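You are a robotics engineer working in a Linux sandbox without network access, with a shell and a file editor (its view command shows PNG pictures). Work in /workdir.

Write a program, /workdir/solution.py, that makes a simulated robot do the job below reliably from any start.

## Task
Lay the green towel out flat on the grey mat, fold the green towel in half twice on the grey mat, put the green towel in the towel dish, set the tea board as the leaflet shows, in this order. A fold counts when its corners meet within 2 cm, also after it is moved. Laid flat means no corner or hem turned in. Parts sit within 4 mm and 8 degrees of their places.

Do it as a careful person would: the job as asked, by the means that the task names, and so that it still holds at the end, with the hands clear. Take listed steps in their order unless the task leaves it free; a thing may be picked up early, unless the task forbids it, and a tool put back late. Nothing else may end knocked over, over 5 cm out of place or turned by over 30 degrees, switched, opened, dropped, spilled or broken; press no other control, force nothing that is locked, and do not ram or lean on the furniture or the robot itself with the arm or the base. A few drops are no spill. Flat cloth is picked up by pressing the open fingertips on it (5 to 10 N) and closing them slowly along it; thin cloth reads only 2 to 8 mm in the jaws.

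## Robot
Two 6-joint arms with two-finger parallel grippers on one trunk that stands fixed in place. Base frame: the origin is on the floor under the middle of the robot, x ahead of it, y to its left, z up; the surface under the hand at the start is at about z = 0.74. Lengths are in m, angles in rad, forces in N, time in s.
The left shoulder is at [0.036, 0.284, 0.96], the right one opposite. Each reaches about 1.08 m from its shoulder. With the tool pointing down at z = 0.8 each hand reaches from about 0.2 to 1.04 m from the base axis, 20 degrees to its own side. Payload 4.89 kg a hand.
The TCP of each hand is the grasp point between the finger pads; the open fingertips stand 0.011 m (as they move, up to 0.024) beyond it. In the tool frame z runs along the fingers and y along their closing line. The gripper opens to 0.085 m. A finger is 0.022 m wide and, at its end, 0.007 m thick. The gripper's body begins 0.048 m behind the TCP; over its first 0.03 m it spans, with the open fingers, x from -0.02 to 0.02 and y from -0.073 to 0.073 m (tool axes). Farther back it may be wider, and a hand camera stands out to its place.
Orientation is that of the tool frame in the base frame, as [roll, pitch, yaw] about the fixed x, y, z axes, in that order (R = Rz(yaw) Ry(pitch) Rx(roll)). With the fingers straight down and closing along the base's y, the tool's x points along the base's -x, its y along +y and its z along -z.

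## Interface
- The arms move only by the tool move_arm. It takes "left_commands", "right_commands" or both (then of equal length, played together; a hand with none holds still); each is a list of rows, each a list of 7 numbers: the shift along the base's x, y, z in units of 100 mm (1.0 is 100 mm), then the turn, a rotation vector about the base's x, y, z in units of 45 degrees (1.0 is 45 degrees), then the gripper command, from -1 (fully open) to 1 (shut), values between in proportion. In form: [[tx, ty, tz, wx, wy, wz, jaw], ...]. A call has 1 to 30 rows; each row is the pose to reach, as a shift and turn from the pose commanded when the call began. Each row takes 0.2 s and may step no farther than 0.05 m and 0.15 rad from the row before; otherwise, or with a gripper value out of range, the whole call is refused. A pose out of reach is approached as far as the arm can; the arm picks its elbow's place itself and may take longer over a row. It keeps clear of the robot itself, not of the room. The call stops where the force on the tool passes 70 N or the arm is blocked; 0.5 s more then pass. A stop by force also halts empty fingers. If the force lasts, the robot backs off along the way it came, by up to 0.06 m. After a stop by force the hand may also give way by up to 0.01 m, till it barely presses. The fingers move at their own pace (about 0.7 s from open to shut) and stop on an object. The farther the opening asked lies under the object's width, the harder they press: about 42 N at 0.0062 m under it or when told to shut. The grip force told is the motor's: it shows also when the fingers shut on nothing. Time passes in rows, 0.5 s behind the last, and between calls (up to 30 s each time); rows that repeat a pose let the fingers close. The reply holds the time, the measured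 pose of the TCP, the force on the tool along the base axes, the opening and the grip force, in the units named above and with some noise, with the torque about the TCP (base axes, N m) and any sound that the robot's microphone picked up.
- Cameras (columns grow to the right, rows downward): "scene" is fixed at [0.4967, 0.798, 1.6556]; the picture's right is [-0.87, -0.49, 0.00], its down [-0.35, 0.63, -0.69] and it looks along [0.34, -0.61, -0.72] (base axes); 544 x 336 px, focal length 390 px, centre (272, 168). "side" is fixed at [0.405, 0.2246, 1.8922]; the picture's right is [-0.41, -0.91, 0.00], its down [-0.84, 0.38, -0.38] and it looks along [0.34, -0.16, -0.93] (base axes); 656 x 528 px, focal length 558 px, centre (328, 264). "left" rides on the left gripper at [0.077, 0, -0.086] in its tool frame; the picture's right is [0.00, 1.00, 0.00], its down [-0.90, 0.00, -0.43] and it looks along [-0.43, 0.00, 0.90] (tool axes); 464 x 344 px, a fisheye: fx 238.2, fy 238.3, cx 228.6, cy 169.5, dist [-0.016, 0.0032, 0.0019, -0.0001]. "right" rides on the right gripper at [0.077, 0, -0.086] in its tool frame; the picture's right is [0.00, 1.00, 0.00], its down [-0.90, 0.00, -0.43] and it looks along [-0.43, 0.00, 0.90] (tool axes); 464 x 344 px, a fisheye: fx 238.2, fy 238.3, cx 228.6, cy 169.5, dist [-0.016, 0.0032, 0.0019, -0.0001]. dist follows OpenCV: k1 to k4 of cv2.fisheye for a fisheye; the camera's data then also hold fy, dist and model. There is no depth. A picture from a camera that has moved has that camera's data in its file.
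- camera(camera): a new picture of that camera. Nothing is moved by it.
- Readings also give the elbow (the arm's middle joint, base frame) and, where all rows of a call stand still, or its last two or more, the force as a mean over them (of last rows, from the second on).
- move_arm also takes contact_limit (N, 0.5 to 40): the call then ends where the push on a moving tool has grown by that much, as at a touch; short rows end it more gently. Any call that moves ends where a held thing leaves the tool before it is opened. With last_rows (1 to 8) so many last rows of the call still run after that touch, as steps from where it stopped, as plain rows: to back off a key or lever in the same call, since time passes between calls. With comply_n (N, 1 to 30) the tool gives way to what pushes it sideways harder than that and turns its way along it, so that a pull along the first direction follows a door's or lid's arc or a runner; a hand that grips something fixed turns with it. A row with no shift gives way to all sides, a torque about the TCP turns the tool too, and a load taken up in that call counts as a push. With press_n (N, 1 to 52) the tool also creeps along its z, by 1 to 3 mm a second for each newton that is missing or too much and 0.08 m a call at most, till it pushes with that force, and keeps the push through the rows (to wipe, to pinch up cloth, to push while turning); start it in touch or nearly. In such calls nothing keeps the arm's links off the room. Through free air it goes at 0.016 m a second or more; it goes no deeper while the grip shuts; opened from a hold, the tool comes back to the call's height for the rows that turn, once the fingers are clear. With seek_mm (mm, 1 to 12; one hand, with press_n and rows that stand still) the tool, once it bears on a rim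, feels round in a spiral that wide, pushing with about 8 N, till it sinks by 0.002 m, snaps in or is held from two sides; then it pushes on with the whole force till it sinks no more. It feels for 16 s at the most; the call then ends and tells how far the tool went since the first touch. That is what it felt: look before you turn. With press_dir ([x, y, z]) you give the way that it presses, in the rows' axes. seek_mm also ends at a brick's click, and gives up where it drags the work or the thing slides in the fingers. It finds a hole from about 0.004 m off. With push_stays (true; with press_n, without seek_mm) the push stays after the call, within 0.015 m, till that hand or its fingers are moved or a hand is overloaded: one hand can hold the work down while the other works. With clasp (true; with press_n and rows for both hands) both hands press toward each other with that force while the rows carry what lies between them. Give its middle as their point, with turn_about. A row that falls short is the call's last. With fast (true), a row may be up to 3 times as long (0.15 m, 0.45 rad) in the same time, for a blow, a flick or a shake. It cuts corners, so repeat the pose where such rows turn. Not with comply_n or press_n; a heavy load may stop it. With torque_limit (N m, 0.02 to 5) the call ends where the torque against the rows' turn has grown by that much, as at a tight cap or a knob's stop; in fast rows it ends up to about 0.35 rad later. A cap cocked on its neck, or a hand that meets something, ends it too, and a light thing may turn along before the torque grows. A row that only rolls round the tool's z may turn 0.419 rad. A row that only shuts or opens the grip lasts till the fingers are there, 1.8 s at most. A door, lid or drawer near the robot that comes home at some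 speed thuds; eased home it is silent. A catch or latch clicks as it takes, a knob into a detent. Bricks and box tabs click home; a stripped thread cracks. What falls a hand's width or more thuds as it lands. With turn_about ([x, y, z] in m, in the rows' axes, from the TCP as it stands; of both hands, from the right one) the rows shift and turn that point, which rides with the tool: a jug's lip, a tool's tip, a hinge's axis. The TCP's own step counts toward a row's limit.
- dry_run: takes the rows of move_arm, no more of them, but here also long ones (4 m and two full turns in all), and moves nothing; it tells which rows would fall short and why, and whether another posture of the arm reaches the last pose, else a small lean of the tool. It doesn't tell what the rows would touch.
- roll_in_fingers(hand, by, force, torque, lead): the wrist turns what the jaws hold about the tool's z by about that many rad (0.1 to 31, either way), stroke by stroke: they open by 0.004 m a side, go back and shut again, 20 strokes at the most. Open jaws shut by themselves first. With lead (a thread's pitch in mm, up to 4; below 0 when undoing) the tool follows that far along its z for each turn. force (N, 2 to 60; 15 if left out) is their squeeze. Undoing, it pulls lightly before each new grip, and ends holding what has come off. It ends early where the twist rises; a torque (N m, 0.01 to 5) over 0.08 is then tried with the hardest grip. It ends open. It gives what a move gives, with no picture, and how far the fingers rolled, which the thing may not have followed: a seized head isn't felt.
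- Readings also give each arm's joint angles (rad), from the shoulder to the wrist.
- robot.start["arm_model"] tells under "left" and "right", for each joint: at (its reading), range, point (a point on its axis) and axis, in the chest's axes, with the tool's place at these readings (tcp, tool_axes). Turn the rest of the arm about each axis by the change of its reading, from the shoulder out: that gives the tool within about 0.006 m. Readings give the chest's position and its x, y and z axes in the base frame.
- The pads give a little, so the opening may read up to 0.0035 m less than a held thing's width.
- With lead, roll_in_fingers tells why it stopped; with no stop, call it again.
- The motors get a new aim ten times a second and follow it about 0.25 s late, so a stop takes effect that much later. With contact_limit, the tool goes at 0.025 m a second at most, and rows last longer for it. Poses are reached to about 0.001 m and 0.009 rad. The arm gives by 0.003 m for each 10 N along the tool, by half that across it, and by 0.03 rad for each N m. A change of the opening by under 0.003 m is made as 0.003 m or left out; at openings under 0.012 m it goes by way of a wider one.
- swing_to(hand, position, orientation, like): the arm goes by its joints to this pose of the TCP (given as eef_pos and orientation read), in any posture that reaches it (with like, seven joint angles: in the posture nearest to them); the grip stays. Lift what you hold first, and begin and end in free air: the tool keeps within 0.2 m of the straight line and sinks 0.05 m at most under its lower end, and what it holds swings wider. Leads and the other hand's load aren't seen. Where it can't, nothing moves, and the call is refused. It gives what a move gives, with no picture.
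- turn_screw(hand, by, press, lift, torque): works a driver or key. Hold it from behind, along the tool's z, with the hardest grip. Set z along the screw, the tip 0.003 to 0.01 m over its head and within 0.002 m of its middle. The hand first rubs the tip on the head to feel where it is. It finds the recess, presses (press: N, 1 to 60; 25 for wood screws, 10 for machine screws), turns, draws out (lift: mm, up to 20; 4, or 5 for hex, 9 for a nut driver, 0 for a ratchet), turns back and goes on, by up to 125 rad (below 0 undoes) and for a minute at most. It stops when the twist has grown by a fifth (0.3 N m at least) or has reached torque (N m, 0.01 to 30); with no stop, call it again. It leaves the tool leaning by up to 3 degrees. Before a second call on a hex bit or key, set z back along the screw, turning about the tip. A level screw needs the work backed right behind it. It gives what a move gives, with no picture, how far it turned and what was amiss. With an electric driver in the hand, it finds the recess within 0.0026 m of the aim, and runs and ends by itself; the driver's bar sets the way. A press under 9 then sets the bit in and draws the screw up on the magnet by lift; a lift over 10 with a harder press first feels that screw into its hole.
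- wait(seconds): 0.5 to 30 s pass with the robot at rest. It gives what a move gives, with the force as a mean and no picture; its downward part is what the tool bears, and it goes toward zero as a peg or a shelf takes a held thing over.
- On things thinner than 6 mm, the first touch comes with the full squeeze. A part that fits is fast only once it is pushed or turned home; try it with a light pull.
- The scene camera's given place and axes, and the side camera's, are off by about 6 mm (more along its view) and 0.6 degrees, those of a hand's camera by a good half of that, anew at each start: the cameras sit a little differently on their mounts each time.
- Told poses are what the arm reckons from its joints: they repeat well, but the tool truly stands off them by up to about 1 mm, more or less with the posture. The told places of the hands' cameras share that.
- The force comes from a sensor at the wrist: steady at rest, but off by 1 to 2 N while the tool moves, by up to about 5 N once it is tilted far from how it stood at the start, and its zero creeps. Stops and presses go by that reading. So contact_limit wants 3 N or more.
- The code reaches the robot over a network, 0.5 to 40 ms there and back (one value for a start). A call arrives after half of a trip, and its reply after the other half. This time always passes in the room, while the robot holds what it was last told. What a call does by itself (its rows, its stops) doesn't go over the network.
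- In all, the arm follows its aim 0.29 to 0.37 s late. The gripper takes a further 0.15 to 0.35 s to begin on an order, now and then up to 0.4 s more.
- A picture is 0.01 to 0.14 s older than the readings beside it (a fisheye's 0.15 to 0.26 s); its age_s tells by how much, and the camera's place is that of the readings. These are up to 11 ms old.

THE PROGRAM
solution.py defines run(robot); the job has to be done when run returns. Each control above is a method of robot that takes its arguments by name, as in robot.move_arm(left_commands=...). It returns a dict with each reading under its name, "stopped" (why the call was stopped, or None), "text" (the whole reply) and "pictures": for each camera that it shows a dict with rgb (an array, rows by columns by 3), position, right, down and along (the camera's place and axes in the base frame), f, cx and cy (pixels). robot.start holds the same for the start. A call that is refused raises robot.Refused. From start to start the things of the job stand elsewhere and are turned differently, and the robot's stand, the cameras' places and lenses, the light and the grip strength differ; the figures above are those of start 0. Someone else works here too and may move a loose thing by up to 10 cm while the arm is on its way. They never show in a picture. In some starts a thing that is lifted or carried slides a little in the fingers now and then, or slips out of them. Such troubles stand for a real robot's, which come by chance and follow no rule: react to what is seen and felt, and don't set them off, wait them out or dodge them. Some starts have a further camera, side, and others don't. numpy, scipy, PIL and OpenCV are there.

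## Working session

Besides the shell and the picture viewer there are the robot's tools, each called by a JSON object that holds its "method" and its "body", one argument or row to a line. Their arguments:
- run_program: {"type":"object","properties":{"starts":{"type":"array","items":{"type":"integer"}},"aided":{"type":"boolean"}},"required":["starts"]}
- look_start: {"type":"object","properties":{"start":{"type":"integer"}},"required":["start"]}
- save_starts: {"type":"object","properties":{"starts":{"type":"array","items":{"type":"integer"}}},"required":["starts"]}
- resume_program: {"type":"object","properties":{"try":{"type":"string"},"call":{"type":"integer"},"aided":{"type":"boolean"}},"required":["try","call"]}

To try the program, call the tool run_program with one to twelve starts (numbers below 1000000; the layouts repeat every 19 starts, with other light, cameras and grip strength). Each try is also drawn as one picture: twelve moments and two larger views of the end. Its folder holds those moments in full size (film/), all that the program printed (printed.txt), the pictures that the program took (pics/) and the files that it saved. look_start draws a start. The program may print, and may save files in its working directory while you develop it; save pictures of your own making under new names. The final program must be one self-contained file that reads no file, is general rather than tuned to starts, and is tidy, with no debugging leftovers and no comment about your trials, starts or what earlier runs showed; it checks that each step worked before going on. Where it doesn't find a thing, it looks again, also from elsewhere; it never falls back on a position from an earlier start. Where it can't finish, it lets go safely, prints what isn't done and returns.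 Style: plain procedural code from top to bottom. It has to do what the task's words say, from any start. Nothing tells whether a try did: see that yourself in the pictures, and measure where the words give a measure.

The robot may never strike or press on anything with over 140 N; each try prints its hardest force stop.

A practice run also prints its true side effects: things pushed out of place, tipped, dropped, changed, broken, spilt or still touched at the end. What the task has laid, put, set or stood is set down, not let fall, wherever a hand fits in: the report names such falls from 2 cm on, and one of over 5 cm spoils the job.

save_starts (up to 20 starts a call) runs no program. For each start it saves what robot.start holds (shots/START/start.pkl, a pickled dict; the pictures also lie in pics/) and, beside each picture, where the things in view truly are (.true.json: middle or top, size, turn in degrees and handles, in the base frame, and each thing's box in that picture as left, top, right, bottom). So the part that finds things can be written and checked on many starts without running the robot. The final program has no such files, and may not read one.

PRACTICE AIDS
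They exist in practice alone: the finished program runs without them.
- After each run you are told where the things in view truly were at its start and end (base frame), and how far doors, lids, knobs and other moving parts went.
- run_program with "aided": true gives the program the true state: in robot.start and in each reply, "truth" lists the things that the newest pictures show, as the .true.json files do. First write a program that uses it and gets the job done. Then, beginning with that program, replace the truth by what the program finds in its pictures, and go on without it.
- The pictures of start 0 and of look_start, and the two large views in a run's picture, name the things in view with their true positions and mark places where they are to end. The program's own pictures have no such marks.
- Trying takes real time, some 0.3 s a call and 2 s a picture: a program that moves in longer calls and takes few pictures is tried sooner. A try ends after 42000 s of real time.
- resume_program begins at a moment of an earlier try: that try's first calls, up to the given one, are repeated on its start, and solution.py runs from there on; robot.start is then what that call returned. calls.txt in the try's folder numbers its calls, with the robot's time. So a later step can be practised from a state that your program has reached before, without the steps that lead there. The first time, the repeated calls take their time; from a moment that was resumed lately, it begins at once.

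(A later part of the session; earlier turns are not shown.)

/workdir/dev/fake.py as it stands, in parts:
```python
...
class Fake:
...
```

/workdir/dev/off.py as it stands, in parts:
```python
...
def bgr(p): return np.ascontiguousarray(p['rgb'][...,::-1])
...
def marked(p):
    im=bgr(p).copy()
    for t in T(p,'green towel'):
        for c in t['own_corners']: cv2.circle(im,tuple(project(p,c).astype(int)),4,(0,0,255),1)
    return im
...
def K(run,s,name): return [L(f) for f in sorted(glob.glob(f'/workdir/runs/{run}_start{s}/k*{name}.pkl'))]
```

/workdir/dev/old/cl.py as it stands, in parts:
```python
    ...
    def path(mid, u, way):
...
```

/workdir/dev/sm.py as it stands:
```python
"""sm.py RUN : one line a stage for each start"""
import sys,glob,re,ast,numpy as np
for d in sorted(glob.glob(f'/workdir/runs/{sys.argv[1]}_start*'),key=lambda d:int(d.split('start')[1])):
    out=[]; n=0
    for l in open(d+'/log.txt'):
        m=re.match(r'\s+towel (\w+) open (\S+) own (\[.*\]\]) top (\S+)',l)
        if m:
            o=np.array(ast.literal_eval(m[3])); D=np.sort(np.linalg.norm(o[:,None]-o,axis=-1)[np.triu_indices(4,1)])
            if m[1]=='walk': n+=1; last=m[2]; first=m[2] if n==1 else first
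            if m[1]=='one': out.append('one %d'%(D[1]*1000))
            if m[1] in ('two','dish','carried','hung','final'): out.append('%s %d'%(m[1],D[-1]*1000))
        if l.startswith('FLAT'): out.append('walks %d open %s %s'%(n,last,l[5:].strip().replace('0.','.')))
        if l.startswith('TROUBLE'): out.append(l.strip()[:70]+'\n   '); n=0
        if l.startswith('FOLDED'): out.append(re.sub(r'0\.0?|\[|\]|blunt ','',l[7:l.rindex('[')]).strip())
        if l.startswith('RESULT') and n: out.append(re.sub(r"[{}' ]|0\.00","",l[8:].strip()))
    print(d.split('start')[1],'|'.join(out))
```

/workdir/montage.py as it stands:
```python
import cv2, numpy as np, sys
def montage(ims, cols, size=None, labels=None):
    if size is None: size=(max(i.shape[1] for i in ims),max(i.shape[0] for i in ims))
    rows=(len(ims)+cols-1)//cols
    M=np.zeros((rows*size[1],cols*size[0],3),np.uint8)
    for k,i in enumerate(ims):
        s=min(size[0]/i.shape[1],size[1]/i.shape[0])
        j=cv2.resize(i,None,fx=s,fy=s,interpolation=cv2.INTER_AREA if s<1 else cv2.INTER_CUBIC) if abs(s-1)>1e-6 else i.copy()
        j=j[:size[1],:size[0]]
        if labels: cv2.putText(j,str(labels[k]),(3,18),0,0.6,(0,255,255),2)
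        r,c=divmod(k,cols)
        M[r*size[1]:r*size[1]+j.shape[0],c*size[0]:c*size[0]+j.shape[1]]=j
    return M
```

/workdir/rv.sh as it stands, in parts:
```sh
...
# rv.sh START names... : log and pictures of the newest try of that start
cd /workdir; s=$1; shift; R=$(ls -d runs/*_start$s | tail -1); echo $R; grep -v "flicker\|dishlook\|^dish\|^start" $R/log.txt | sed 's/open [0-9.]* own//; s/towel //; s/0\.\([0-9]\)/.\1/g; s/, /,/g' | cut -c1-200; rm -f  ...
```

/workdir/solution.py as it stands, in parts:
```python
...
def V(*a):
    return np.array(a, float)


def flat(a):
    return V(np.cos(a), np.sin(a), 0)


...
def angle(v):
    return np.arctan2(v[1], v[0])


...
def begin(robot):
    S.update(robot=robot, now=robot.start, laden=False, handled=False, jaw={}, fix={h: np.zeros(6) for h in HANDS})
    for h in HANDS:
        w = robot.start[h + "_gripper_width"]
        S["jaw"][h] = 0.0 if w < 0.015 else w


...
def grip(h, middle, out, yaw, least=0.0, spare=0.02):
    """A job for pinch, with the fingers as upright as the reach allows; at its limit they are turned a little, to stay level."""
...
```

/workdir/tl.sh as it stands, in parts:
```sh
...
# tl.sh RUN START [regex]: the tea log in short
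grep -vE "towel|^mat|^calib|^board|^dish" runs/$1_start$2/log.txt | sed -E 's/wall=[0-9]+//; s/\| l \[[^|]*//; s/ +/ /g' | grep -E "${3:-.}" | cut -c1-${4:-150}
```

```bash
cd /workdir && python3 dev/sm.py 075 | cut -c1-330
```

```text
76 walks 6 open 0.98 [.313 .312] blunt .008 [-.032 -.024  .   ] .0|l:29,r:21|hung 307|one 6|159 317 05|TROUBLE the lower layer's hem could not be bared
   |walks 6 open 0.92 [.29  .312] blunt .005 [-.022 -.039  .   ] .05|TROUBLE the towel does not lie flat on the mat
   |walks 6 open 0.98 [.313 .31 ] blunt .009 [-.028 -.024  .   ] -.02|l:23,r:23|hung 314|one 8|158 315 07|TROUBLE the lower layer's hem could not be bared
   |walks 6 open 0.98 [.315 .31 ] blunt .006 [-.027 -.034  .   ] .04|l:23,r:23|hung 308|one 15|158 316 04|TROUBLE the lower layer's hem could not be bared
   |walks 6 open 0.99 [.314 .311] blunt .006 [-.026 -.032  .   ] .02|l:23,r:23|hung 313|one 16|158 316 03|TROUBLE the lower layer's hem could not be bared
   |walks 6 open 0.99 [.312 .311] blunt .008 [-.03  -.023  .   ] -.01|l:23,r:23|hung 308|one 6|158 316 06|TROUBLE the lower layer's hem could not be bared
   
77 TROUBLE the towel fell
   
78 walks 7 open 0.98 [.315 .311] blunt .006 [-.022 -.027  .   ] .01|l:29,r:29|hung 313|one 4|158 314 05|l:36,r:32|hung 22|two 14|163 158 10|l:36|carried 17|carried 19|dish 19|156 156 06
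79 walks 6 open 0.98 [.313 .307] blunt .009 [-.027 -.045  .   ] .05|l:25,r:25|hung 317|one 22|157 311 06|l:35,r:2|hung 43|two 14|162 16  09|l:32|carried 13|carried 13|dish 13|157 159 14
80 walks 7 open 0.99 [.313 .312] blunt .008 [-.03  -.001  .   ] .02|l:0.0,r:29|TROUBLE the towel's middle line could not be pinched
   |walks 7 open 0.99 [.315 .314] blunt .017 [-.024 -.012  .   ] .06|TROUBLE the towel does not lie flat on the mat
   |walks 7 open 0.98 [.314 .311] blunt .014 [-.028 -.005  .   ] .01|l:24,r:29|hung 316|one 7|16  318 07|l:36,r:19|hung 21|two 16|166 162 08|l:4|carried 17|carried 18|dish 18|162 158 13|TROUBLE the small ring is not where it should be
   |TROUBLE the small ring is not where it should be
   |TROUBLE the small ring is not where it should be
   |TROUBLE the small ring is not where it should be
   |TROUBLE the small ring is not where it should be
   |TROUBLE the small ring is not where it should be
   |TROUBLE the small ring is not where it should be
   
81 walks 6 open 0.99 [.314 .311] blunt .005 [-.027 -.037  .   ] .03|l:28,r:28|hung 317|one 4|159 315 07|l:28,r:28|hung 43|two 34|157 167 12|l:31|carried 37|carried 30|dish 31|156 167 15|TROUBLE the cup does not sit in its place
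   |TROUBLE the small ring is not where it should be
   |TROUBLE the small ring is not where it should be
   |TROUBLE the small ring is not where it should be
   |TROUBLE the small ring is not where it should be
   |TROUBLE the small ring is not where it should be
   |TROUBLE the small ring is not where it should be
   
82 walks 7 open 0.98 [.314 .308] blunt .006 [-.024 -.029  .   ] .0|l:29,r:24|hung 310|one 9|158 313 07|l:29,r:77|hung 52|two 15|166 157 10|l:36|carried 11|carried 11|dish 11|16  153 06
83 walks 6 open 0.97 [.311 .309] blunt .003 [-.03  -.037  .   ] .03|l:28,r:2|hung 315|one 15|158 315 07|TROUBLE the lower layer's hem could not be bared
   |walks 6 open 0.99 [.315 .311] blunt .004 [-.027 -.036  .   ] .02|l:28,r:2|hung 315|one 42|157 318 15|TROUBLE the corners of the folded towel do not meet
   |walks 7 open 0.84 [.31  .312] blunt .120 [-.028  .007  .   ] -.01|TROUBLE the towel does not lie flat on the mat
   |walks 7 open 0.98 [.314 .308] blunt .009 [-.026 -.046  .   ] .03|l:25,r:28|hung 315|one 32|155 317 11|TROUBLE the lower layer's hem could not be bared
   |walks 6 open 0.98 [.313 .309] blunt .005 [-.026 -.038  .   ] .03|l:28,r:2|hung 307|one 50|156 316 17|TROUBLE the corners of the folded towel do not meet
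   |walks 6 open 0.98 [.315 .308] blunt .007 [-.028 -.035  .   ] .02|l:28,r:28|hung 309|one 14|157 317 09|l:0.0,r:2|l:17|TROUBLE an arm fell short
   
85 TROUBLE the green towel does not lie on the mat
   |TROUBLE the green towel was not found or could not be picked up
   |TROUBLE the green towel was not found or could not be picked up
   |TROUBLE the green towel was not found or could not be picked up
   |TROUBLE the green towel was not found or could not be picked up
   |TROUBLE the green towel was not found or could not be picked up
   
86 walks 6 open 0.99 [.313 .312] blunt .007 [-.031 -.022  .   ] -.0|l:27,r:24|hung 310|one 4|159 316 05|l:32,r:24|hung 29|two 21|165 162 10|l:24|carried 22|carried 19|dish 19|16  155 06
88 walks 6 open 0.99 [.315 .311] blunt .011 [-.031 -.038  .   ] -.03|l:29,r:2|hung 314|one 7|159 315 05|l:33,r:29|TROUBLE an arm fell short
   
92 walks 6 open 0.99 [.315 .313] blunt .003 [-.03  -.035  .   ] .01|l:27,r:27|hung 335|one 42|164 326 12|TROUBLE the corners of the folded towel do not meet
   |walks 6 open 1.0 [.316 .312] blunt .005 [-.028 -.031  .   ] .01|l:27,r:23|hung 327|one 40|162 326 15|TROUBLE the corners of the folded towel do not meet
   |walks 6 open 0.99 [.315 .312] blunt .005 [-.026 -.033  .   ] .02|l:27,r:19|hung 325|one 45|161 328 16|TROUBLE the corners of the folded towel do not meet
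   |walks 7 open 0.95 [.308 .308] blunt .019 [-.02  -.039  .   ] .07|TROUBLE the towel does not lie flat on the mat
   |TROUBLE the towel did not come down spread out
   |walks 6 open 0.98 [.316 .312] blunt .011 [-.027 -.035  .   ] .02|l:27,r:23|hung 326|one 40|162 324 14|TROUBLE the corners of the folded towel do not meet
   
```

```bash
cd /workdir && grep -E "hem end|TROUBLE|towel margin" runs/075_start76/log.txt | sed 's/open [0-9.]* own//; s/towel //; s/0\.\([0-9]\)/.\1/g; s/, /,/g' | cut -c1-150 | head -28; echo; grep -E "hem end|TROUBLE" runs/075_start83/log.txt | cut -c1-100 | head -24; cat dev/cv.py; cat dev/off.py
```

```text
   margin  [[.772,.177,.744],[.776,.494,.743],[.772,.493,.742],[.766,.178,.742]] top .756 spread .317 k28
   hem end -.0004 slope -.01 bare .0030 slant .04 contrast .7
   margin  [[.765,.182,.744],[.771,.489,.744],[.771,.492,.742],[.766,.178,.742]] top .749 spread .314 k29
   hem end -.0058 slope -.01 bare .0030 slant .08 contrast 6.6
   margin  [[.758,.188,.744],[.769,.485,.744],[.77,.49,.742],[.765,.18,.744]] top .759 spread .310 k30
   hem end -.0014 slope -.01 bare .0126 slant .09 contrast 13.7
   margin  [[.754,.192,.744],[.762,.481,.744],[.77,.49,.742],[.765,.18,.744]] top .76 spread .310 k31
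   hem end -.0002 slope -.01 bare .0228 slant .03 contrast 1.3
   margin  [[.748,.197,.744],[.757,.476,.744],[.77,.49,.742],[.765,.18,.744]] top .76 spread .310 k32
   hem end -.0002 slope -.00 bare .0030 slant .08 contrast 5.4
   margin  [[.742,.2,.744],[.746,.477,.746],[.77,.49,.742],[.765,.18,.744]] top .761 spread .310 k33
   hem end .0002 slope -.01 bare .0030 slant .08 contrast 5.1
TROUBLE the lower layer's hem could not be bared
TROUBLE the does not lie flat on the mat
   margin  [[.772,.495,.745],[.772,.493,.749],[.772,.18,.75],[.77,.179,.742]] top .753 spread .316 k96
   hem end .0002 slope -.01 bare .0044 slant .13 contrast .4
   margin  [[.771,.493,.745],[.769,.49,.749],[.769,.183,.751],[.77,.179,.742]] top .753 spread .314 k97
   hem end -.0032 slope -.03 bare .0174 slant .15 contrast 9.3
   margin  [[.77,.491,.745],[.765,.484,.749],[.762,.187,.754],[.77,.181,.743]] top .758 spread .310 k98
   hem end -.0032 slope -.06 bare .0278 slant .18 contrast 4.9
   margin  [[.77,.491,.745],[.758,.479,.75],[.756,.19,.756],[.77,.181,.743]] top .759 spread .310 k99
   hem end -.0000 slope -.05 bare .0224 slant .01 contrast 5.9
   margin  [[.77,.491,.745],[.753,.473,.75],[.751,.195,.758],[.77,.181,.744]] top .76 spread .310 k100
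   hem end -.0000 slope -.05 bare .0034 slant -.07 contrast 1.7
   margin  [[.77,.491,.745],[.747,.469,.75],[.744,.2,.756],[.77,.181,.743]] top .761 spread .310 k101
   hem end -.0000 slope -.05 bare .0038 slant -.07 contrast 1.2
TROUBLE the lower layer's hem could not be bared
   margin  [[.775,.495,.743],[.768,.186,.755],[.766,.178,.742],[.772,.493,.742]] top .755 spread .317 k141

   hem end 0.0004 slope -0.01 bare 0.0030 slant 0.04 contrast 1.8
   hem end -0.0044 slope -0.01 bare 0.0098 slant -0.03 contrast 9.1
   hem end -0.0022 slope 0.02 bare 0.0178 slant -0.04 contrast 11.8
   hem end 0.0002 slope 0.02 bare 0.0268 slant -0.06 contrast 14.5
   hem end -0.0000 slope 0.01 bare 0.0030 slant -0.13 contrast 4.5
   hem end -0.0000 slope 0.01 bare 0.0030 slant -0.12 contrast 7.8
TROUBLE the lower layer's hem could not be bared
TROUBLE the corners of the folded towel do not meet
TROUBLE the towel does not lie flat on the mat
   hem end 0.0014 slope 0.01 bare 0.0042 slant 0.07 contrast 1.4
   hem end -0.0038 slope 0.01 bare 0.0056 slant 0.05 contrast 13.3
   hem end -0.0018 slope 0.03 bare 0.0030 slant -0.13 contrast 7.0
   hem end 0.0002 slope 0.02 bare 0.0250 slant -0.08 contrast 15.8
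   hem end -0.0004 slope 0.02 bare 0.0030 slant -0.13 contrast 9.0
   hem end -0.0006 slope 0.03 bare 0.0030 slant -0.14 contrast 7.9
TROUBLE the lower layer's hem could not be bared
TROUBLE the corners of the folded towel do not meet
   hem end 0.0002 slope -0.00 bare 0.0030 slant 0.02 contrast 4.9
   hem end -0.0048 slope 0.01 bare 0.0090 slant -0.06 contrast 23.5
   hem end 0.0012 slope -0.01 bare 0.0054 slant -0.07 contrast 19.7
TROUBLE an arm fell short
"""cv.py RUN START names... : the pictures with these names, towel corners marked"""
from off import *
run,s=sys.argv[1:3]
ims=[marked(p) if 'dist' in p else cv2.resize(crop(p,344),(464,344)) for n in sys.argv[3:] for p in K(run,s,n)]
rows=[np.hstack(ims[i:i+3]+[np.zeros_like(ims[0])]*(3-len(ims[i:i+3]))) for i in range(0,len(ims),3)]
cv2.imwrite('/workdir/v/a.png',np.vstack(rows))
import sys, pickle, glob, json
sys.path.insert(0,'/workdir'); sys.path.insert(0,'/workdir/dev')
from lib import *
from montage import montage
class FR: pass
def load_start(i):
    r=FR(); r.start=pickle.load(open(f'/workdir/shots/{i}/start.pkl','rb')); begin(r); return r.start
def tri(obs):
    A=np.zeros((3,3)); b=np.zeros(3)
    for pic,uv in obs:
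        d=rays(pic,uv); M=np.eye(3)-np.outer(d,d); A+=M; b+=M@pic['position']
    return np.linalg.solve(A,b)
def L(f): return pickle.load(open(f,'rb'))
def bgr(p): return np.ascontiguousarray(p['rgb'][...,::-1])
def T(p,name): return [t for t in (p.get('truth') or []) if t['name']==name]
def topview(p,x0,x1,y0,y1,res=0.001,z=0.742):
    X,Y=np.meshgrid(np.arange(x1,x0,-res),np.arange(y1,y0,-res),indexing='ij')
    uv=project(p,np.stack([X,Y,np.full_like(X,z)],-1)).astype(np.float32)
    return cv2.remap(bgr(p),uv[...,0],uv[...,1],cv2.INTER_CUBIC)
def marked(p):
    im=bgr(p).copy()
    for t in T(p,'green towel'):
        for c in t['own_corners']: cv2.circle(im,tuple(project(p,c).astype(int)),4,(0,0,255),1)
    return im
def top(p,my,res=0.001):
    q=dict(p); q['rgb']=marked(p)[...,::-1]
    return topview(q,0.56,1.08,my-0.26,my+0.26,res)
MY={i:0.37 for i in range(19)}; MY.update({6:.27,8:.27,7:.47,12:.47,9:.42,17:.42,16:.32})
log=lambda *a:print(*a)
exec(open('/workdir/dev/see.py').read())
def show(p,my,res=0.0014,half=0.28,z=0.742,cx=0.81):
    """top view (x up, y left) with outline, vertices (yellow) and true corners (red)"""
    im=topview(p,cx-half,cx+half,my-half,my+half,res,z)
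    px=lambda q:(int(round((my+half-q[1])/res)),int(round((cx+half-q[0])/res)))
    try:
        rim=outline(p,(cx,my),z)
        for v in vertices(rim):
            cv2.circle(im,px(v['p']),2,(0,255,255),-1); cv2.putText(im,'%d'%np.degrees(v['angle']),px(v['p']+[.005,-.005,0]),0,0.35,(0,255,255),1)
        cv2.putText(im,'%.3f'%(cv2.contourArea(rim.astype(np.float32))/0.09),(3,im.shape[0]-6),0,0.5,(255,255,255),1)
    except Exception as e: print(e)
    for t in T(p,'green towel'):
        for c in t['own_corners']: cv2.circle(im,px(c),4,(0,0,255) if c[2]<0.752 else (255,0,255),1)
    return im
def crop(p,size=300):
    im=marked(p); t=T(p,'green towel')
    if t:
        uv=project(p,np.array(t[0]['own_corners'])); c=(uv.min(0)+uv.max(0))/2; h=max(60,(uv.max(0)-uv.min(0)).max()*0.7); k=size/2/h
        im=cv2.warpAffine(im,np.array([[k,0,size/2-c[0]*k],[0,k,size/2-c[1]*k]]),(size,size),flags=cv2.INTER_CUBIC)
    return im
def K(run,s,name): return [L(f) for f in sorted(glob.glob(f'/workdir/runs/{run}_start{s}/k*{name}.pkl'))]
```

```bash
cd /workdir && rm -f v/a.png && cat > /tmp/m1.py <<'EOF'
exec(open('/workdir/dev/off.py').read())
ims=[bgr(p) for p in K('075',76,'margin')[:3]]+[bgr(p) for p in K('075',83,'margin')[:3]]+[bgr(p) for p in K('075',78,'margin')[:3]]
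while len(ims)%3: ims.append(ims[0]*0)
cv2.imwrite('/workdir/v/a.png',np.vstack([np.hstack(ims[i:i+3]) for i in range(0,len(ims),3)]))
EOF
python3 /tmp/m1.py
```

```text
(no output)
```

View /workdir/v/a.png

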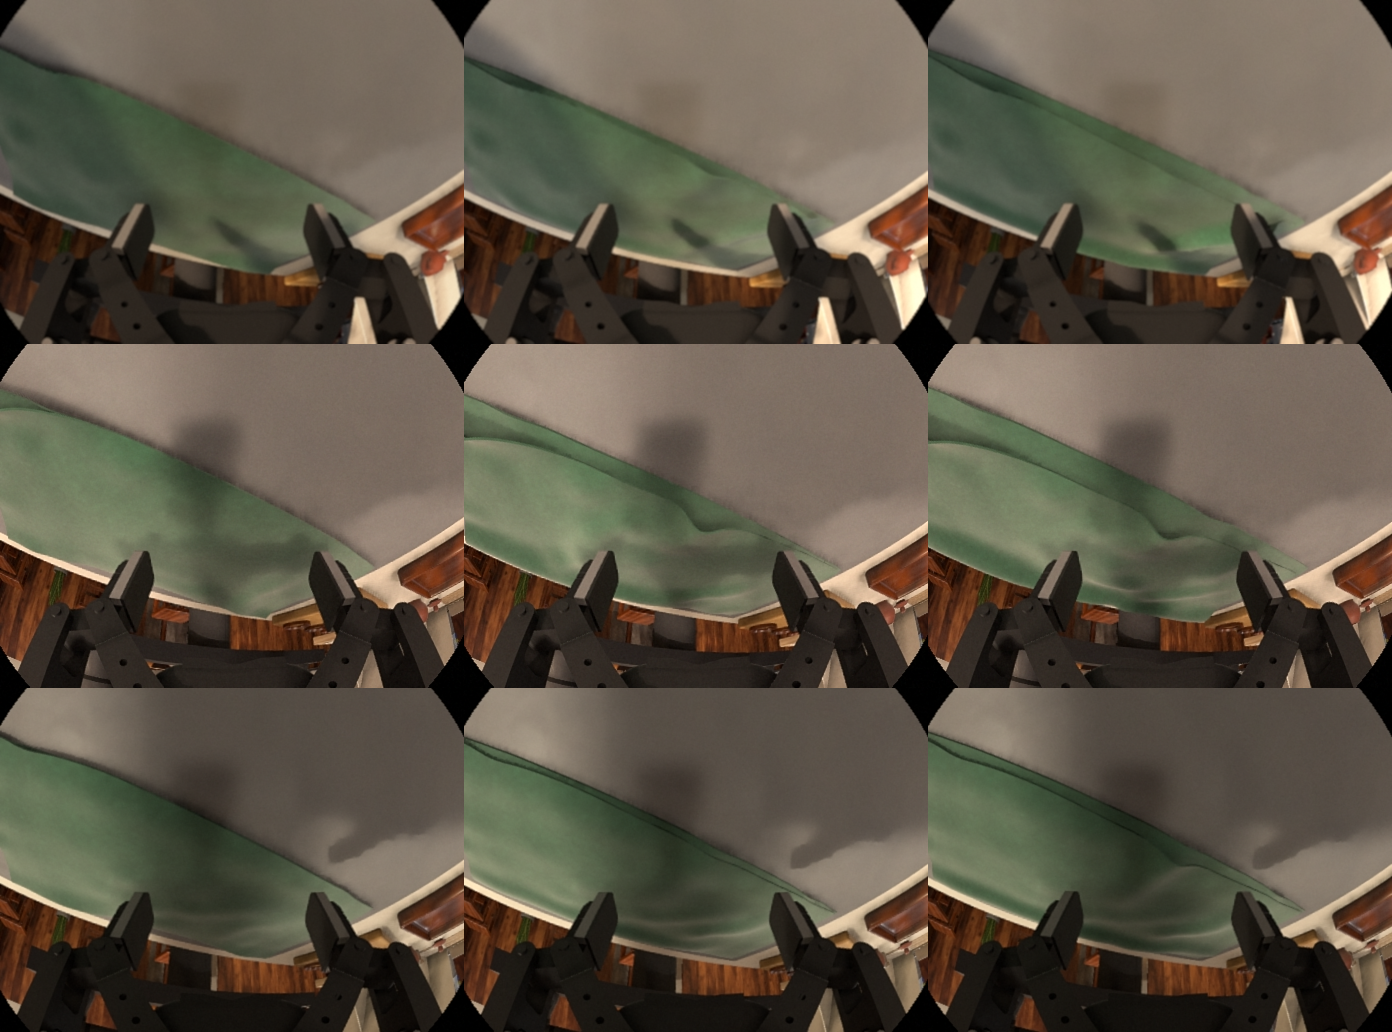

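```bash
cd /workdir && for s in 85 77; do echo == $s; grep -v "flicker\|dishlook\|^dish\|^start\|towel cal\|towel heap" runs/075_start$s/log.txt | sed -E 's/open [0-9.]* own//; s/towel //; s/0\.([0-9])/.\1/g; s/, /,/g; s/wall=[0-9]+//; s/([0-9]{3})[0-9]+/\1/g' | cut -c1-210 | head -48 | grep -v "^   hang" ; done
```

```text
== 85
mat [.81 .42 0.  ] 2.775e-17 .885
calibrated [ .7  3.1 -7.2  2.   .4  4.1] [.810 .420 .008 .211 ] [137,111,102] .27
calibrated [ .9 -1.3 -5.2  1.2 -2.3  6.5] [.808 .421 .011 .21  ] [149,123,95] .15
board [.676 .082 0.        ] 1.68 .685
heap right [ .846 -.160  .741     ] .071
heap right [ .855 -.142  .741     ] .020
   share r -1.14 F6.9 rise.0 z.744 lean.30
   share r -.89 F7.7 rise.6 z.744 lean.30
   share r -.74 F6.8 rise1.1 z.744 lean.30
   share r -.25 F6.1 rise1.6 z.744 lean.30
RESULT {'r': .001}
TIP l [.761 .246 1.096] len .260 [-.001 -.013  .001] lowest 1.095
corner t=69.6   | l [.757,.248,1.103] F[-4.9,.1,1.4] w=.001 | r [.740,.200,1.361] F[-.1,-1.8,.8] w=.001
TIP r [.705 .229 1.073] len .417 [.007 .006 .004] lowest 1.069
corner t=9.7   | l [.680,.262,1.537] F[-3.2,1.3,-.6] w=.001 | r [.701,.226,1.117] F[-.3,-1.6,1.7] w=.001
triangle t=98.3   | l [.700,.623,.841] F[-1.4,1.0,1.5] w=.001 | r [.610,.200,.801] F[-.4,-1.3,.4] w=.001
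   triangle  [[.683,.615,.766],[.792,.406,.759],[.597,.195,.816],[.783,.406,.75]] top .816 spread .432 k15
   share l .97 F6.0 rise.0 z.743 lean.00
   share l -.09 F6.4 rise-.6 z.743 lean.01
RESULT {'l': .005}
stretched t=127.3  stopped in row 3 (left hand): the force on the tool changed  | l [.794,.542,1.091] F[-.9,-.6,-.1] w=.004 | r [.794,.263,1.090] F[.1,.2,.7] w=.001
span .272 [.844 .261 .741     ]
   sheet  [[.85,.578,.789],[.84,.533,1.083],[.832,.247,1.073],[.851,.543,1.05]] top 1.083 spread .437 k16
laid t=134.8   | l [.525,.534,.750] F[-2.1,1.2,.4] w=.004 | r [.536,.261,.746] F[-.3,-.8,.4] w=.001
   laid  [[.78,.543,.749],[.518,.532,.766],[.53,.25,.762],[.537,.542,.738]] top .766 spread .385 k17
   walk  [[.475,.487,.001],[.612,.647,.001],[.627,.416,.001],[.573,.617,.011]] top .05 spread .231 k18
   walk  [[.475,.487,.001],[.612,.647,.001],[.627,.416,.001],[.573,.617,.011]] top .05 spread .231 k19
TROUBLE the green does not lie on the mat
trouble t=147.6   | l [.700,.370,1.091] F[-.1,.1,.7] w=.084 | r [.540,.000,.960] F[-.8,-.7,-.1] w=.040
TROUBLE the green was not found or could not be picked up
trouble t=164.7   | l [.509,.570,1.120] F[-1.0,1.5,.4] w=.084 | r [.539,.001,.961] F[.0,-1.0,.4] w=.085
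TROUBLE the green was not found or could not be picked up
trouble t=179.8   | l [.509,.570,1.121] F[-.9,1.6,.2] w=.084 | r [.539,.000,.961] F[-.2,-.4,.1] w=.085
TROUBLE the green was not found or could not be picked up
trouble t=195.1   | l [.510,.570,1.121] F[-.9,1.1,.3] w=.084 | r [.539,.000,.960] F[1.1,-1.7,.9] w=.085
TROUBLE the green was not found or could not be picked up
trouble t=21.3   | l [.509,.570,1.121] F[-1.6,1.3,.3] w=.084 | r [.54,.000,.960] F[1.3,-1.3,.5] w=.085
TROUBLE the green was not found or could not be picked up
trouble t=225.4   | l [.509,.57,1.120] F[-1.3,1.2,.0] w=.084 | r [.540,.000,.961] F[.2,-.7,1.0] w=.085
GAVE UP put_towel_away failed 6 times
   end  [[.475,.487,.001],[.612,.647,.001],[.627,.416,.001],[.573,.617,.011]] top .05 spread .231 k30
end t=23.5   | l [.51,.570,1.120] F[-1.2,1.1,.2] w=.084 | r [.54,.000,.960] F[-.1,-.5,.4] w=.085
== 77
mat [.806 .372 0.   ] 2.775e-17 .847
calibrated [ 2.2  1.8  3.8  .9  4.  -7.3] [ .810  .369 -.014  .209] [130,100,94] .28
calibrated [ .3 -4.3  2.4  2.9 -2.8  1.1] [.808 .371 .003 .209] [135,105,61] .11
board [.670 .113 0.        ] 1.640 .854
heap right [ .859 -.169  .741     ] .052
heap right [ .860 -.172  .741     ] .003
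   share r .25 F8.5 rise.0 z.744 lean.15
RESULT {'r': .007}
TROUBLE the fell
trouble t=66.5   | l [.603,.129,1.139] F[-1.2,-2.7,1.3] w=.069 | r [.740,.149,1.361] F[-.8,2.3,-1.2] w=.0
STOPPED t=73.3  stopped in row 10 (left hand): the force on the tool passed  | l [.592,.116,1.120] F[-1.0,-3.9,-1.6] w=.069 | r [.617,.025,1.124] F[.0,1.0,1.6] w=.05 stops so far: 1,the hardest at 113 N
GAVE UP stopped in row 10 (left hand): the force on the tool passed its limit at 113 N (the readings are from after the stop) (hand on the other arm); the commanded pose is now the measured one
   end  [[.93,-.141,.741],[.922,-.217,.741],[.741,-.128,.754],[.772,-.1,.746]] top .812 spread .202 k12
end t=73.3  stopped in row 10 (left hand): the force on the tool passed  | l [.592,.116,1.120] F[-1.0,-3.9,-1.6] w=.069 | r [.617,.025,1.124] F[.0,1.0,1.6] w=.05 stops so far: 1,the hardest at 113 N
```

```bash
cd /workdir && for s in 88 83; do echo == $s; grep -B7 -A6 "STOPPED" runs/075_start$s/log.txt | sed -E 's/open [0-9.]* own//; s/towel //; s/0\.([0-9])/.\1/g; s/, /,/g; s/wall=[0-9]+//' | cut -c1-420 | tail -16; done
```

```text
== 88
   share r -1.20 F6.6 rise.0 z.7496 lean.60
   share r -1.06 F6.4 rise.6 z.7495 lean.60
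   share r .05 F6.3 rise1.2 z.7494 lean.60
   share l -.00 F4.7 rise.0 z.7468 lean.50
   stood  [[.764,.272,.744],[.767,.576,.75],[.774,.581,.742],[.772,.266,.743]] top .753 spread .315 k34
RESULT {'l': .0033,'r': .0029}
   lifted  [[.765,.294,.744],[.773,.558,.75],[.78,.562,.742],[.777,.286,.743]] top .789 spread .276 k35
STOPPED t=326.7   | l [.7619,.4028,.9021] F[.5,-.5,.2] w=.0033 | r [.6167,.3779,.8956] F[.9,-.4,.3] w=.0029 right hand out of reach,approached as far as the arm can: row 11 (row 11: the arm would meet the other arm; short by .008 m and .052 rad)
TROUBLE an arm fell short
trouble t=326.7   | l [.7619,.4028,.9021] F[.5,-.5,.2] w=.0033 | r [.6167,.3779,.8956] F[.9,-.4,.3] w=.0029 right hand out of reach,approached as far as the arm can: row 11 (row 11: the arm would meet the other arm; short by .008 m and .052 rad)
STOPPED t=332.0   | l [.7614,.4024,.9019] F[.4,-1.7,.3] w=.0033 | r [.6128,.3618,.8992] F[1.1,-.5,1.1] w=.0495 right hand out of reach,approached as far as the arm can: row 2 (row 2: the arm would meet the other arm; short by .027 m and .052 rad)
GAVE UP an arm fell short
   end  [[.794,.356,.756],[.752,.456,.752],[.76,.446,.742],[.794,.359,.746]] top .896 spread .109 k36
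end t=332.0   | l [.7614,.4024,.9019] F[.4,-1.7,.3] w=.0033 | r [.6128,.3618,.8992] F[1.1,-.5,1.1] w=.0495 right hand out of reach,approached as far as the arm can: row 2 (row 2: the arm would meet the other arm; short by .027 m and .052 rad)
== 83
   stood  [[.765,.591,.745],[.77,.291,.759],[.773,.274,.75],[.773,.589,.742]] top .759 spread .317 k197
flicker t=194.9  stopped in row 1 (left hand): the held thing left the tool;  | l [.7774,.4355,.7708] F[-.9,-.5,-.7] w=.0 | r [.6256,.4321,.7678] F[.7,2.8,2.1] w=.0036
RESULT {'l': .0,'r': .002}
   share l -.45 F7.9 rise.0 z.7467 lean.49
   stood  [[.762,.592,.745],[.764,.308,.755],[.779,.294,.751],[.77,.587,.742]] top .769 spread .299 k198
RESULT {'l': .0017}
   lifted  [[.758,.586,.745],[.769,.322,.761],[.778,.296,.752],[.767,.582,.742]] top .793 spread .291 k199
STOPPED t=1964.0   | l [.7612,.4138,.9022] F[-.9,-.6,-1.1] w=.0017 | r [.6174,.389,.8945] F[-.7,2.5,-.6] w=.002 right hand out of reach,approached as far as the arm can: row 11 (row 11: the arm would meet the other arm; short by .01 m and .07 rad)
TROUBLE an arm fell short
trouble t=1964.0   | l [.7612,.4138,.9022] F[-.9,-.6,-1.1] w=.0017 | r [.6174,.389,.8945] F[-.7,2.5,-.6] w=.002 right hand out of reach,approached as far as the arm can: row 11 (row 11: the arm would meet the other arm; short by .01 m and .07 rad)
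STOPPED t=1969.1   | l [.7612,.4139,.9022] F[-.8,-.5,-.6] w=.0017 | r [.6135,.3747,.8982] F[-.9,1.9,-.7] w=.0504 right hand out of reach,approached as far as the arm can: row 2 (row 2: the arm would meet the other arm; short by .029 m and .052 rad)
GAVE UP an arm fell short
   end  [[.741,.491,.747],[.767,.394,.771],[.747,.359,.755],[.71,.499,.742]] top .899 spread .145 k200
end t=1969.1   | l [.7612,.4139,.9022] F[-.8,-.5,-.6] w=.0017 | r [.6135,.3747,.8982] F[-.9,1.9,-.7] w=.0504 right hand out of reach,approached as far as the arm can: row 2 (row 2: the arm would meet the other arm; short by .029 m and .052 rad)
```

```bash
cd /workdir && for s in 92 83 79 78; do echo == $s; grep -E -A12 "^FLAT" runs/075_start$s/log.txt | grep -E "FLAT|towel (hung|placed|opened|one)|RESULT" | sed -E 's/open [0-9.]* own//; s/towel //; s/0\.([0-9])/.\1/g; s/, /,/g; s/wall=[0-9]+//' | cut -c1-150 | head -$([ $s = 92 ] && echo 12 || ([ $s = 83 ] && echo 12 || echo 6)); done
rm -f v/a.png; cat > /tmp/m1.py <<'EOF'
exec(open('/workdir/dev/off.py').read())
ims=[]
for s,i in ((92,0),(83,1),(78,0)):
    ims+=[marked(K('075',s,n)[i]) for n in ('hung','placed','one')]
cv2.imwrite('/workdir/v/a.png',np.vstack([np.hstack(ims[i:i+3]) for i in range(0,len(ims),3)]))
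EOF
python3 /tmp/m1.py
```

```text
== 92
FLAT [.315 .313] blunt .003 [-.03  -.035  0.   ] .01
RESULT {'l': .0027,'r': .0027}
   hung  [[.841,.455,.771],[.83,.436,.769],[.831,.12,.79],[.848,.139,.756]] top .927 spread .336 k24
   placed  [[.772,.457,.742],[.774,.436,.743],[.753,.12,.742],[.79,.14,.746]] top .766 spread .338 k25
   opened  [[.773,.457,.743],[.774,.436,.743],[.753,.12,.742],[.79,.14,.745]] top .757 spread .338 k26
   one  [[.773,.457,.743],[.774,.436,.743],[.753,.12,.742],[.79,.14,.745]] top .757 spread .338 k27
FLAT [.316 .312] blunt .005 [-.028 -.031  0.   ] .01
RESULT {'l': .0027,'r': .0023}
   hung  [[.848,.446,.769],[.847,.432,.771],[.815,.121,.789],[.851,.149,.765]] top .926 spread .327 k58
   placed  [[.772,.454,.746],[.773,.434,.746],[.75,.119,.748],[.787,.139,.745]] top .765 spread .336 k59
   opened  [[.772,.453,.746],[.773,.434,.746],[.752,.119,.749],[.787,.139,.744]] top .757 spread .335 k60
   one  [[.772,.453,.746],[.773,.434,.746],[.752,.119,.749],[.787,.139,.744]] top .757 spread .335 k61
== 83
FLAT [.311 .309] blunt .003 [-.03  -.037  0.   ] .03
RESULT {'l': .0028,'r': .002}
   hung  [[.837,.587,.767],[.858,.587,.771],[.85,.272,.781],[.843,.274,.774]] top .929 spread .316 k28
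   placed  [[.773,.59,.742],[.77,.592,.757],[.774,.276,.743],[.772,.274,.742]] top .765 spread .318 k29
   opened  [[.773,.59,.742],[.77,.592,.757],[.774,.276,.743],[.772,.274,.742]] top .757 spread .318 k30
   one  [[.773,.59,.742],[.77,.592,.757],[.774,.276,.743],[.772,.274,.742]] top .757 spread .318 k31
FLAT [.315 .311] blunt .004 [-.027 -.036  0.   ] .02
RESULT {'l': .0028,'r': .002}
   hung  [[.846,.576,.768],[.837,.587,.77],[.842,.272,.778],[.863,.318,.8]] top .936 spread .315 k62
   placed  [[.773,.588,.754],[.773,.588,.746],[.766,.272,.743],[.755,.313,.746]] top .781 spread .316 k63
   opened  [[.773,.588,.754],[.773,.588,.745],[.766,.272,.743],[.756,.313,.746]] top .78 spread .316 k64
   one  [[.773,.588,.754],[.773,.588,.745],[.766,.272,.743],[.756,.313,.746]] top .78 spread .316 k65
== 79
FLAT [.313 .307] blunt .009 [-.027 -.045  0.   ] .05
RESULT {'l': .0025,'r': .0025}
   hung  [[.851,.494,.767],[.832,.49,.768],[.835,.177,.776],[.863,.195,.787]] top .93 spread .318 k24
   placed  [[.773,.498,.746],[.771,.495,.742],[.769,.179,.742],[.758,.194,.755]] top .765 spread .319 k25
   opened  [[.774,.498,.746],[.771,.495,.742],[.769,.179,.742],[.759,.194,.755]] top .755 spread .319 k26
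   one  [[.774,.498,.746],[.771,.495,.742],[.769,.179,.742],[.759,.194,.755]] top .755 spread .319 k27
== 78
FLAT [.315 .311] blunt .006 [-.022 -.027  0.   ] .01
RESULT {'l': .0029,'r': .0029}
   hung  [[.841,.18,.773],[.843,.493,.767],[.837,.491,.768],[.827,.183,.774]] top .929 spread .313 k26
   placed  [[.776,.182,.743],[.776,.497,.743],[.774,.495,.742],[.772,.18,.742]] top .765 spread .317 k27
   opened  [[.776,.182,.743],[.776,.497,.743],[.774,.496,.742],[.772,.18,.742]] top .751 spread .317 k28
   one  [[.776,.182,.743],[.776,.497,.743],[.774,.496,.742],[.772,.18,.742]] top .751 spread .317 k29
```

View /workdir/v/a.png

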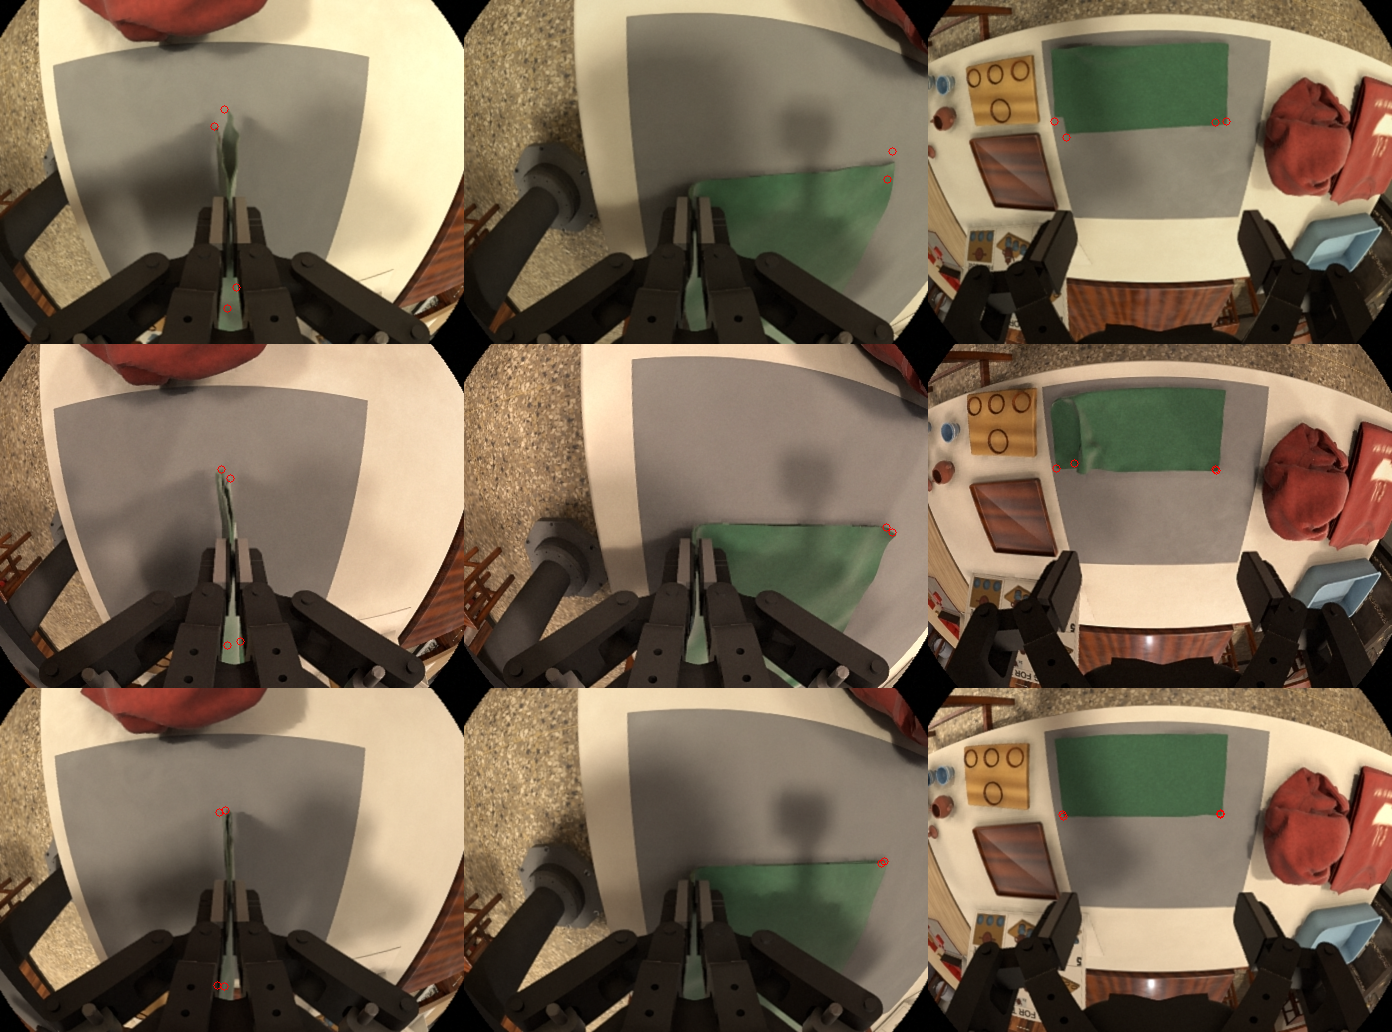

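```bash
cd /workdir && for s in 92 83 79 78 81; do echo == $s; grep -E -B1 -A7 "^FLAT" runs/075_start$s/log.txt | grep -E "share|towel walk|flicker" | sed -E 's/open [0-9.]* own//; s/towel //; s/0\.([0-9])/.\1/g; s/, /,/g; s/wall=[0-9]+//' | cut -c1-150 | head -$([ $s = 92 ] && echo 9 || ([ $s = 83 ] && echo 9 || echo 4)); grep calib runs/075_start$s/log.txt; done; head -3 runs/075_start92/calls.txt | cut -c1-300
```

```text
== 92
   walk  [[.931,.449,.745],[.616,.429,.742],[.635,.118,.745],[.947,.133,.748]] top .749 spread .444 k23
   share l -.61 F6.4 rise.0 z.7420 lean.00 r -.24 F7.2 rise.0 z.7484 lean.55
   share l .50 F6.4 rise.4 z.7420 lean.01 r .01 F7.2 rise.1 z.7484 lean.55
flicker t=218.9  stopped in row 4 (right hand): the held thing left the tool; | l [.78,.4245,.7663] F[-.4,-.9,2.1] w=.0182 | r [.78,.1407,.7675] F[.7,
   walk  [[.931,.451,.742],[.618,.431,.742],[.635,.123,.742],[.947,.136,.746]] top .75 spread .442 k57
   share l .30 F6.5 rise.0 z.7420 lean.01 r .09 F8.0 rise.0 z.7484 lean.56
   walk  [[.933,.451,.742],[.618,.425,.742],[.641,.12,.753],[.952,.135,.742]] top .753 spread .442 k87
   share l -.69 F7.4 rise.0 z.7419 lean.01 r .24 F6.6 rise.0 z.7483 lean.55
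   share l -.17 F4.8 rise.4 z.7420 lean.01 r .49 F7.9 rise-.1 z.7483 lean.55
calibrated [  5.4   0.5   2.9   3.4  16.5 -39.6] [ 0.8089  0.3185 -0.0425  0.2103] [147, 113, 104] 0.3
calibrated [ 0.7 -0.3  0.2 -2.5 -1.4  1.9] [0.8101 0.3219 0.0032 0.2102] [132, 112, 72] 0.18
== 83
   walk  [[.62,.58,.742],[.926,.592,.756],[.946,.277,.742],[.628,.276,.742]] top .756 spread .445 k27
   share l -.53 F8.4 rise.0 z.7429 lean.01 r -.18 F7.9 rise.0 z.7484 lean.61
flicker t=231.3  stopped in row 9 (right hand): the held thing left the tool; | l [.7775,.5717,.767] F[-.2,-.1,1.0] w=.0028 | r [.7859,.2898,.7678] F[
   walk  [[.937,.589,.75],[.625,.584,.742],[.631,.274,.746],[.945,.278,.745]] top .751 spread .443 k61
   share l -.30 F6.1 rise.0 z.7430 lean.01 r -.90 F7.1 rise.0 z.7479 lean.61
   share l -.00 F7.8 rise.2 z.7429 lean.00 r -.76 F6.3 rise.5 z.7478 lean.61
   share l .30 F7.8 rise.2 z.7429 lean.00 r .37 F6.2 rise1.0 z.7478 lean.61
   walk  [[.94,.631,.747],[.793,.481,.756],[.627,.327,.749],[.94,.32,.75]] top .756 spread .436 k89
   share l -.83 F6.5 rise.0 z.7436 lean.10
calibrated [-1.6  1.3 -1.7 -0.3 -2.6  0.1] [ 0.8107  0.4705 -0.0049  0.2109] [142, 114, 104] 0.11
calibrated [ 0.9  2.2 -2.   3.2 -3.8  2.9] [0.809  0.4679 0.0026 0.2096] [144, 123, 102] 0.26
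== 79
   walk  [[.932,.488,.742],[.617,.466,.746],[.635,.159,.744],[.933,.182,.752]] top .752 spread .443 k23
   share l .14 F6.6 rise.0 z.7431 lean.01 r -.95 F4.9 rise.0 z.7490 lean.55
   share l .04 F5.7 rise-.1 z.7432 lean.00 r .01 F5.1 rise.6 z.7480 lean.56
calibrated [ 1.3  0.1  4.3  2.7 -0.5 -6.7] [ 0.8088  0.3698 -0.0095  0.2084] [147, 116, 103] 0.1
calibrated [ 1.1  0.9  7.3 -0.4 -6.2 14.2] [0.8075 0.3721 0.014  0.2088] [150, 120, 71] 0.18
== 78
   walk  [[.946,.189,.742],[.946,.5,.742],[.631,.493,.743],[.63,.188,.742]] top .747 spread .444 k25
   share l .08 F5.9 rise.0 z.7432 lean.01 r -.61 F4.2 rise.0 z.7470 lean.55
   share l .01 F7.6 rise-.0 z.7431 lean.00 r .92 F4.7 rise.4 z.7469 lean.55
   share l .17 F5.8 rise-.1 z.7432 lean.00 r .25 F4.6 rise-.2 z.7470 lean.55
calibrated [ 0.3  2.2 -3.2 -2.9 -0.1  0.1] [ 0.811   0.3714 -0.0012  0.21  ] [143, 108, 101] 0.18
calibrated [ 0.1  5.2 -6.1 -2.7 -5.9  7.7] [0.8072 0.37   0.0091 0.2095] [140, 116, 82] 0.23
== 81
   walk  [[.938,.494,.742],[.945,.181,.742],[.634,.171,.742],[.621,.482,.742]] top .747 spread .444 k23
   share l -.19 F8.1 rise.0 z.7429 lean.00 r .77 F5.4 rise.0 z.7478 lean.56
   share l .41 F5.6 rise.1 z.7429 lean.00 r -.44 F6.8 rise-.5 z.7478 lean.55
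calibrated [ 4.6  0.6  4.2  3.5 -2.1 -2.5] [ 8.114e-01  3.695e-01 -4.000e-04  2.102e-01] [146, 113, 102] 0.35
calibrated [ 0.1  2.5 -3.5  2.4  1.2  6.2] [0.8082 0.3714 0.0066 0.2098] [150, 121, 84] 0.24
1 1.1 s move_arm
2 3.2 s move_arm
3 3.2 s camera
```

```bash
cd /workdir && cat > /tmp/g1.py <<'EOF'
import os; os.makedirs('/tmp/fake',exist_ok=True); os.chdir('/tmp/fake')
import sys; sys.path.insert(0,'/workdir/dev')
from fake import Fake
g={}; exec(open('/workdir/solution.py').read(),g); globals().update(g)
r=Fake(7,g); begin(r)
for p in ((.78,.18),(.78,.235),(.78,.283),(.77,.283),(.76,.283),(.76,.275)):
    for yaw in (0,-.1,-.2):
        for spare in (0.02,0.01):
            m,out,R=grip('right',V(*p,0),flat(yaw),-np.pi/2+yaw,0.55,spare)
            print(p,yaw,spare,'skew %.2f lean %.2f'%(angle(out)-yaw,np.arccos(-R[2,2])),end=' | ')
    print()
EOF
python3 /tmp/g1.py; cat dev/inject.py
```

```text
(0.78, 0.18) 0 0.02 skew 0.00 lean 0.55 | (0.78, 0.18) 0 0.01 skew 0.00 lean 0.55 | (0.78, 0.18) -0.1 0.02 skew 0.00 lean 0.55 | (0.78, 0.18) -0.1 0.01 skew 0.00 lean 0.55 | (0.78, 0.18) -0.2 0.02 skew 0.00 lean 0.55 | (0.78, 0.18) -0.2 0.01 skew 0.00 lean 0.55 | 
(0.78, 0.235) 0 0.02 skew 0.00 lean 0.55 | (0.78, 0.235) 0 0.01 skew 0.00 lean 0.55 | (0.78, 0.235) -0.1 0.02 skew 0.00 lean 0.55 | (0.78, 0.235) -0.1 0.01 skew 0.00 lean 0.55 | (0.78, 0.235) -0.2 0.02 skew 0.00 lean 0.55 | (0.78, 0.235) -0.2 0.01 skew 0.00 lean 0.55 | 
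(0.78, 0.283) 0 0.02 skew -0.15 lean 0.61 | (0.78, 0.283) 0 0.01 skew -0.05 lean 0.59 | (0.78, 0.283) -0.1 0.02 skew -0.05 lean 0.61 | (0.78, 0.283) -0.1 0.01 skew 0.00 lean 0.57 | (0.78, 0.283) -0.2 0.02 skew 0.00 lean 0.59 | (0.78, 0.283) -0.2 0.01 skew 0.00 lean 0.55 | 
(0.77, 0.283) 0 0.02 skew -0.05 lean 0.61 | (0.77, 0.283) 0 0.01 skew 0.00 lean 0.57 | (0.77, 0.283) -0.1 0.02 skew 0.00 lean 0.57 | (0.77, 0.283) -0.1 0.01 skew 0.00 lean 0.55 | (0.77, 0.283) -0.2 0.02 skew 0.00 lean 0.55 | (0.77, 0.283) -0.2 0.01 skew 0.00 lean 0.55 | 
(0.76, 0.283) 0 0.02 skew 0.00 lean 0.59 | (0.76, 0.283) 0 0.01 skew 0.00 lean 0.55 | (0.76, 0.283) -0.1 0.02 skew 0.00 lean 0.55 | (0.76, 0.283) -0.1 0.01 skew 0.00 lean 0.55 | (0.76, 0.283) -0.2 0.02 skew 0.00 lean 0.55 | (0.76, 0.283) -0.2 0.01 skew 0.00 lean 0.55 | 
(0.76, 0.275) 0 0.02 skew 0.00 lean 0.55 | (0.76, 0.275) 0 0.01 skew 0.00 lean 0.55 | (0.76, 0.275) -0.1 0.02 skew 0.00 lean 0.55 | (0.76, 0.275) -0.1 0.01 skew 0.00 lean 0.55 | (0.76, 0.275) -0.2 0.02 skew 0.00 lean 0.55 | (0.76, 0.275) -0.2 0.01 skew 0.00 lean 0.55 | 
"""inject.py START : a Trouble after each call in turn; is the recovery feasible?"""
import sys,os,io,contextlib,copy,re
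sys.path.insert(0,'/workdir/dev')
from fake import *
os.makedirs('/tmp/fake',exist_ok=True); os.chdir('/tmp/fake')
for i in map(int,sys.argv[1:]):
    g={}; exec(compile(open('/workdir/solution.py').read(),'solution.py','exec'),g); r=Fake(i,g); g['_fake']=r
    exec(open('/workdir/dev/stub.py').read(),g); g['_st']['again']=None
    states=[]; orig=r.move_arm
    def spy(**k):
        out=orig(**k); import traceback
        states.append((dict(out),{h:(g['S']['jaw'][h] if h+'_commands' not in k else (1-k[h+'_commands'][-1][6])*.0425) for h in('left','right')},[f.name for f in traceback.extract_stack()[1:-2] if f.name not in('go','move','put_towel_away')])); return out
    r.move_arm=spy
    with contextlib.redirect_stdout(io.StringIO()):
        g['begin'](r); g['locate_mat'](); n0=len(states)
        try: g['put_towel_away'](('right','left'))
        except g['Trouble']: pass
    r.move_arm=orig; bad=0
    for n,(now,jaw,where) in enumerate(states[n0:]):
        r.now=g['S']['now']=now; g['S']['jaw']={h:0.0 if w<1e-6 else w for h,w in jaw.items()}; r.gap=(9,); buf=io.StringIO()
        with contextlib.redirect_stdout(buf):
            try: g['put_down']()
            except g['Trouble']: pass
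        o=buf.getvalue()
        gaps=[float(x) for x in re.findall(r'float64\((\S+)\)',o)]
        if 'INFEAS' in o or gaps and min(gaps)<0.012: print(i,n,where,min(gaps,default=None),re.findall(r"gap \(\S+ \d+, (\d, \d)",o)[:2],o[o.find('INFEAS'):][:170].strip() if 'INFEAS' in o else '')
```

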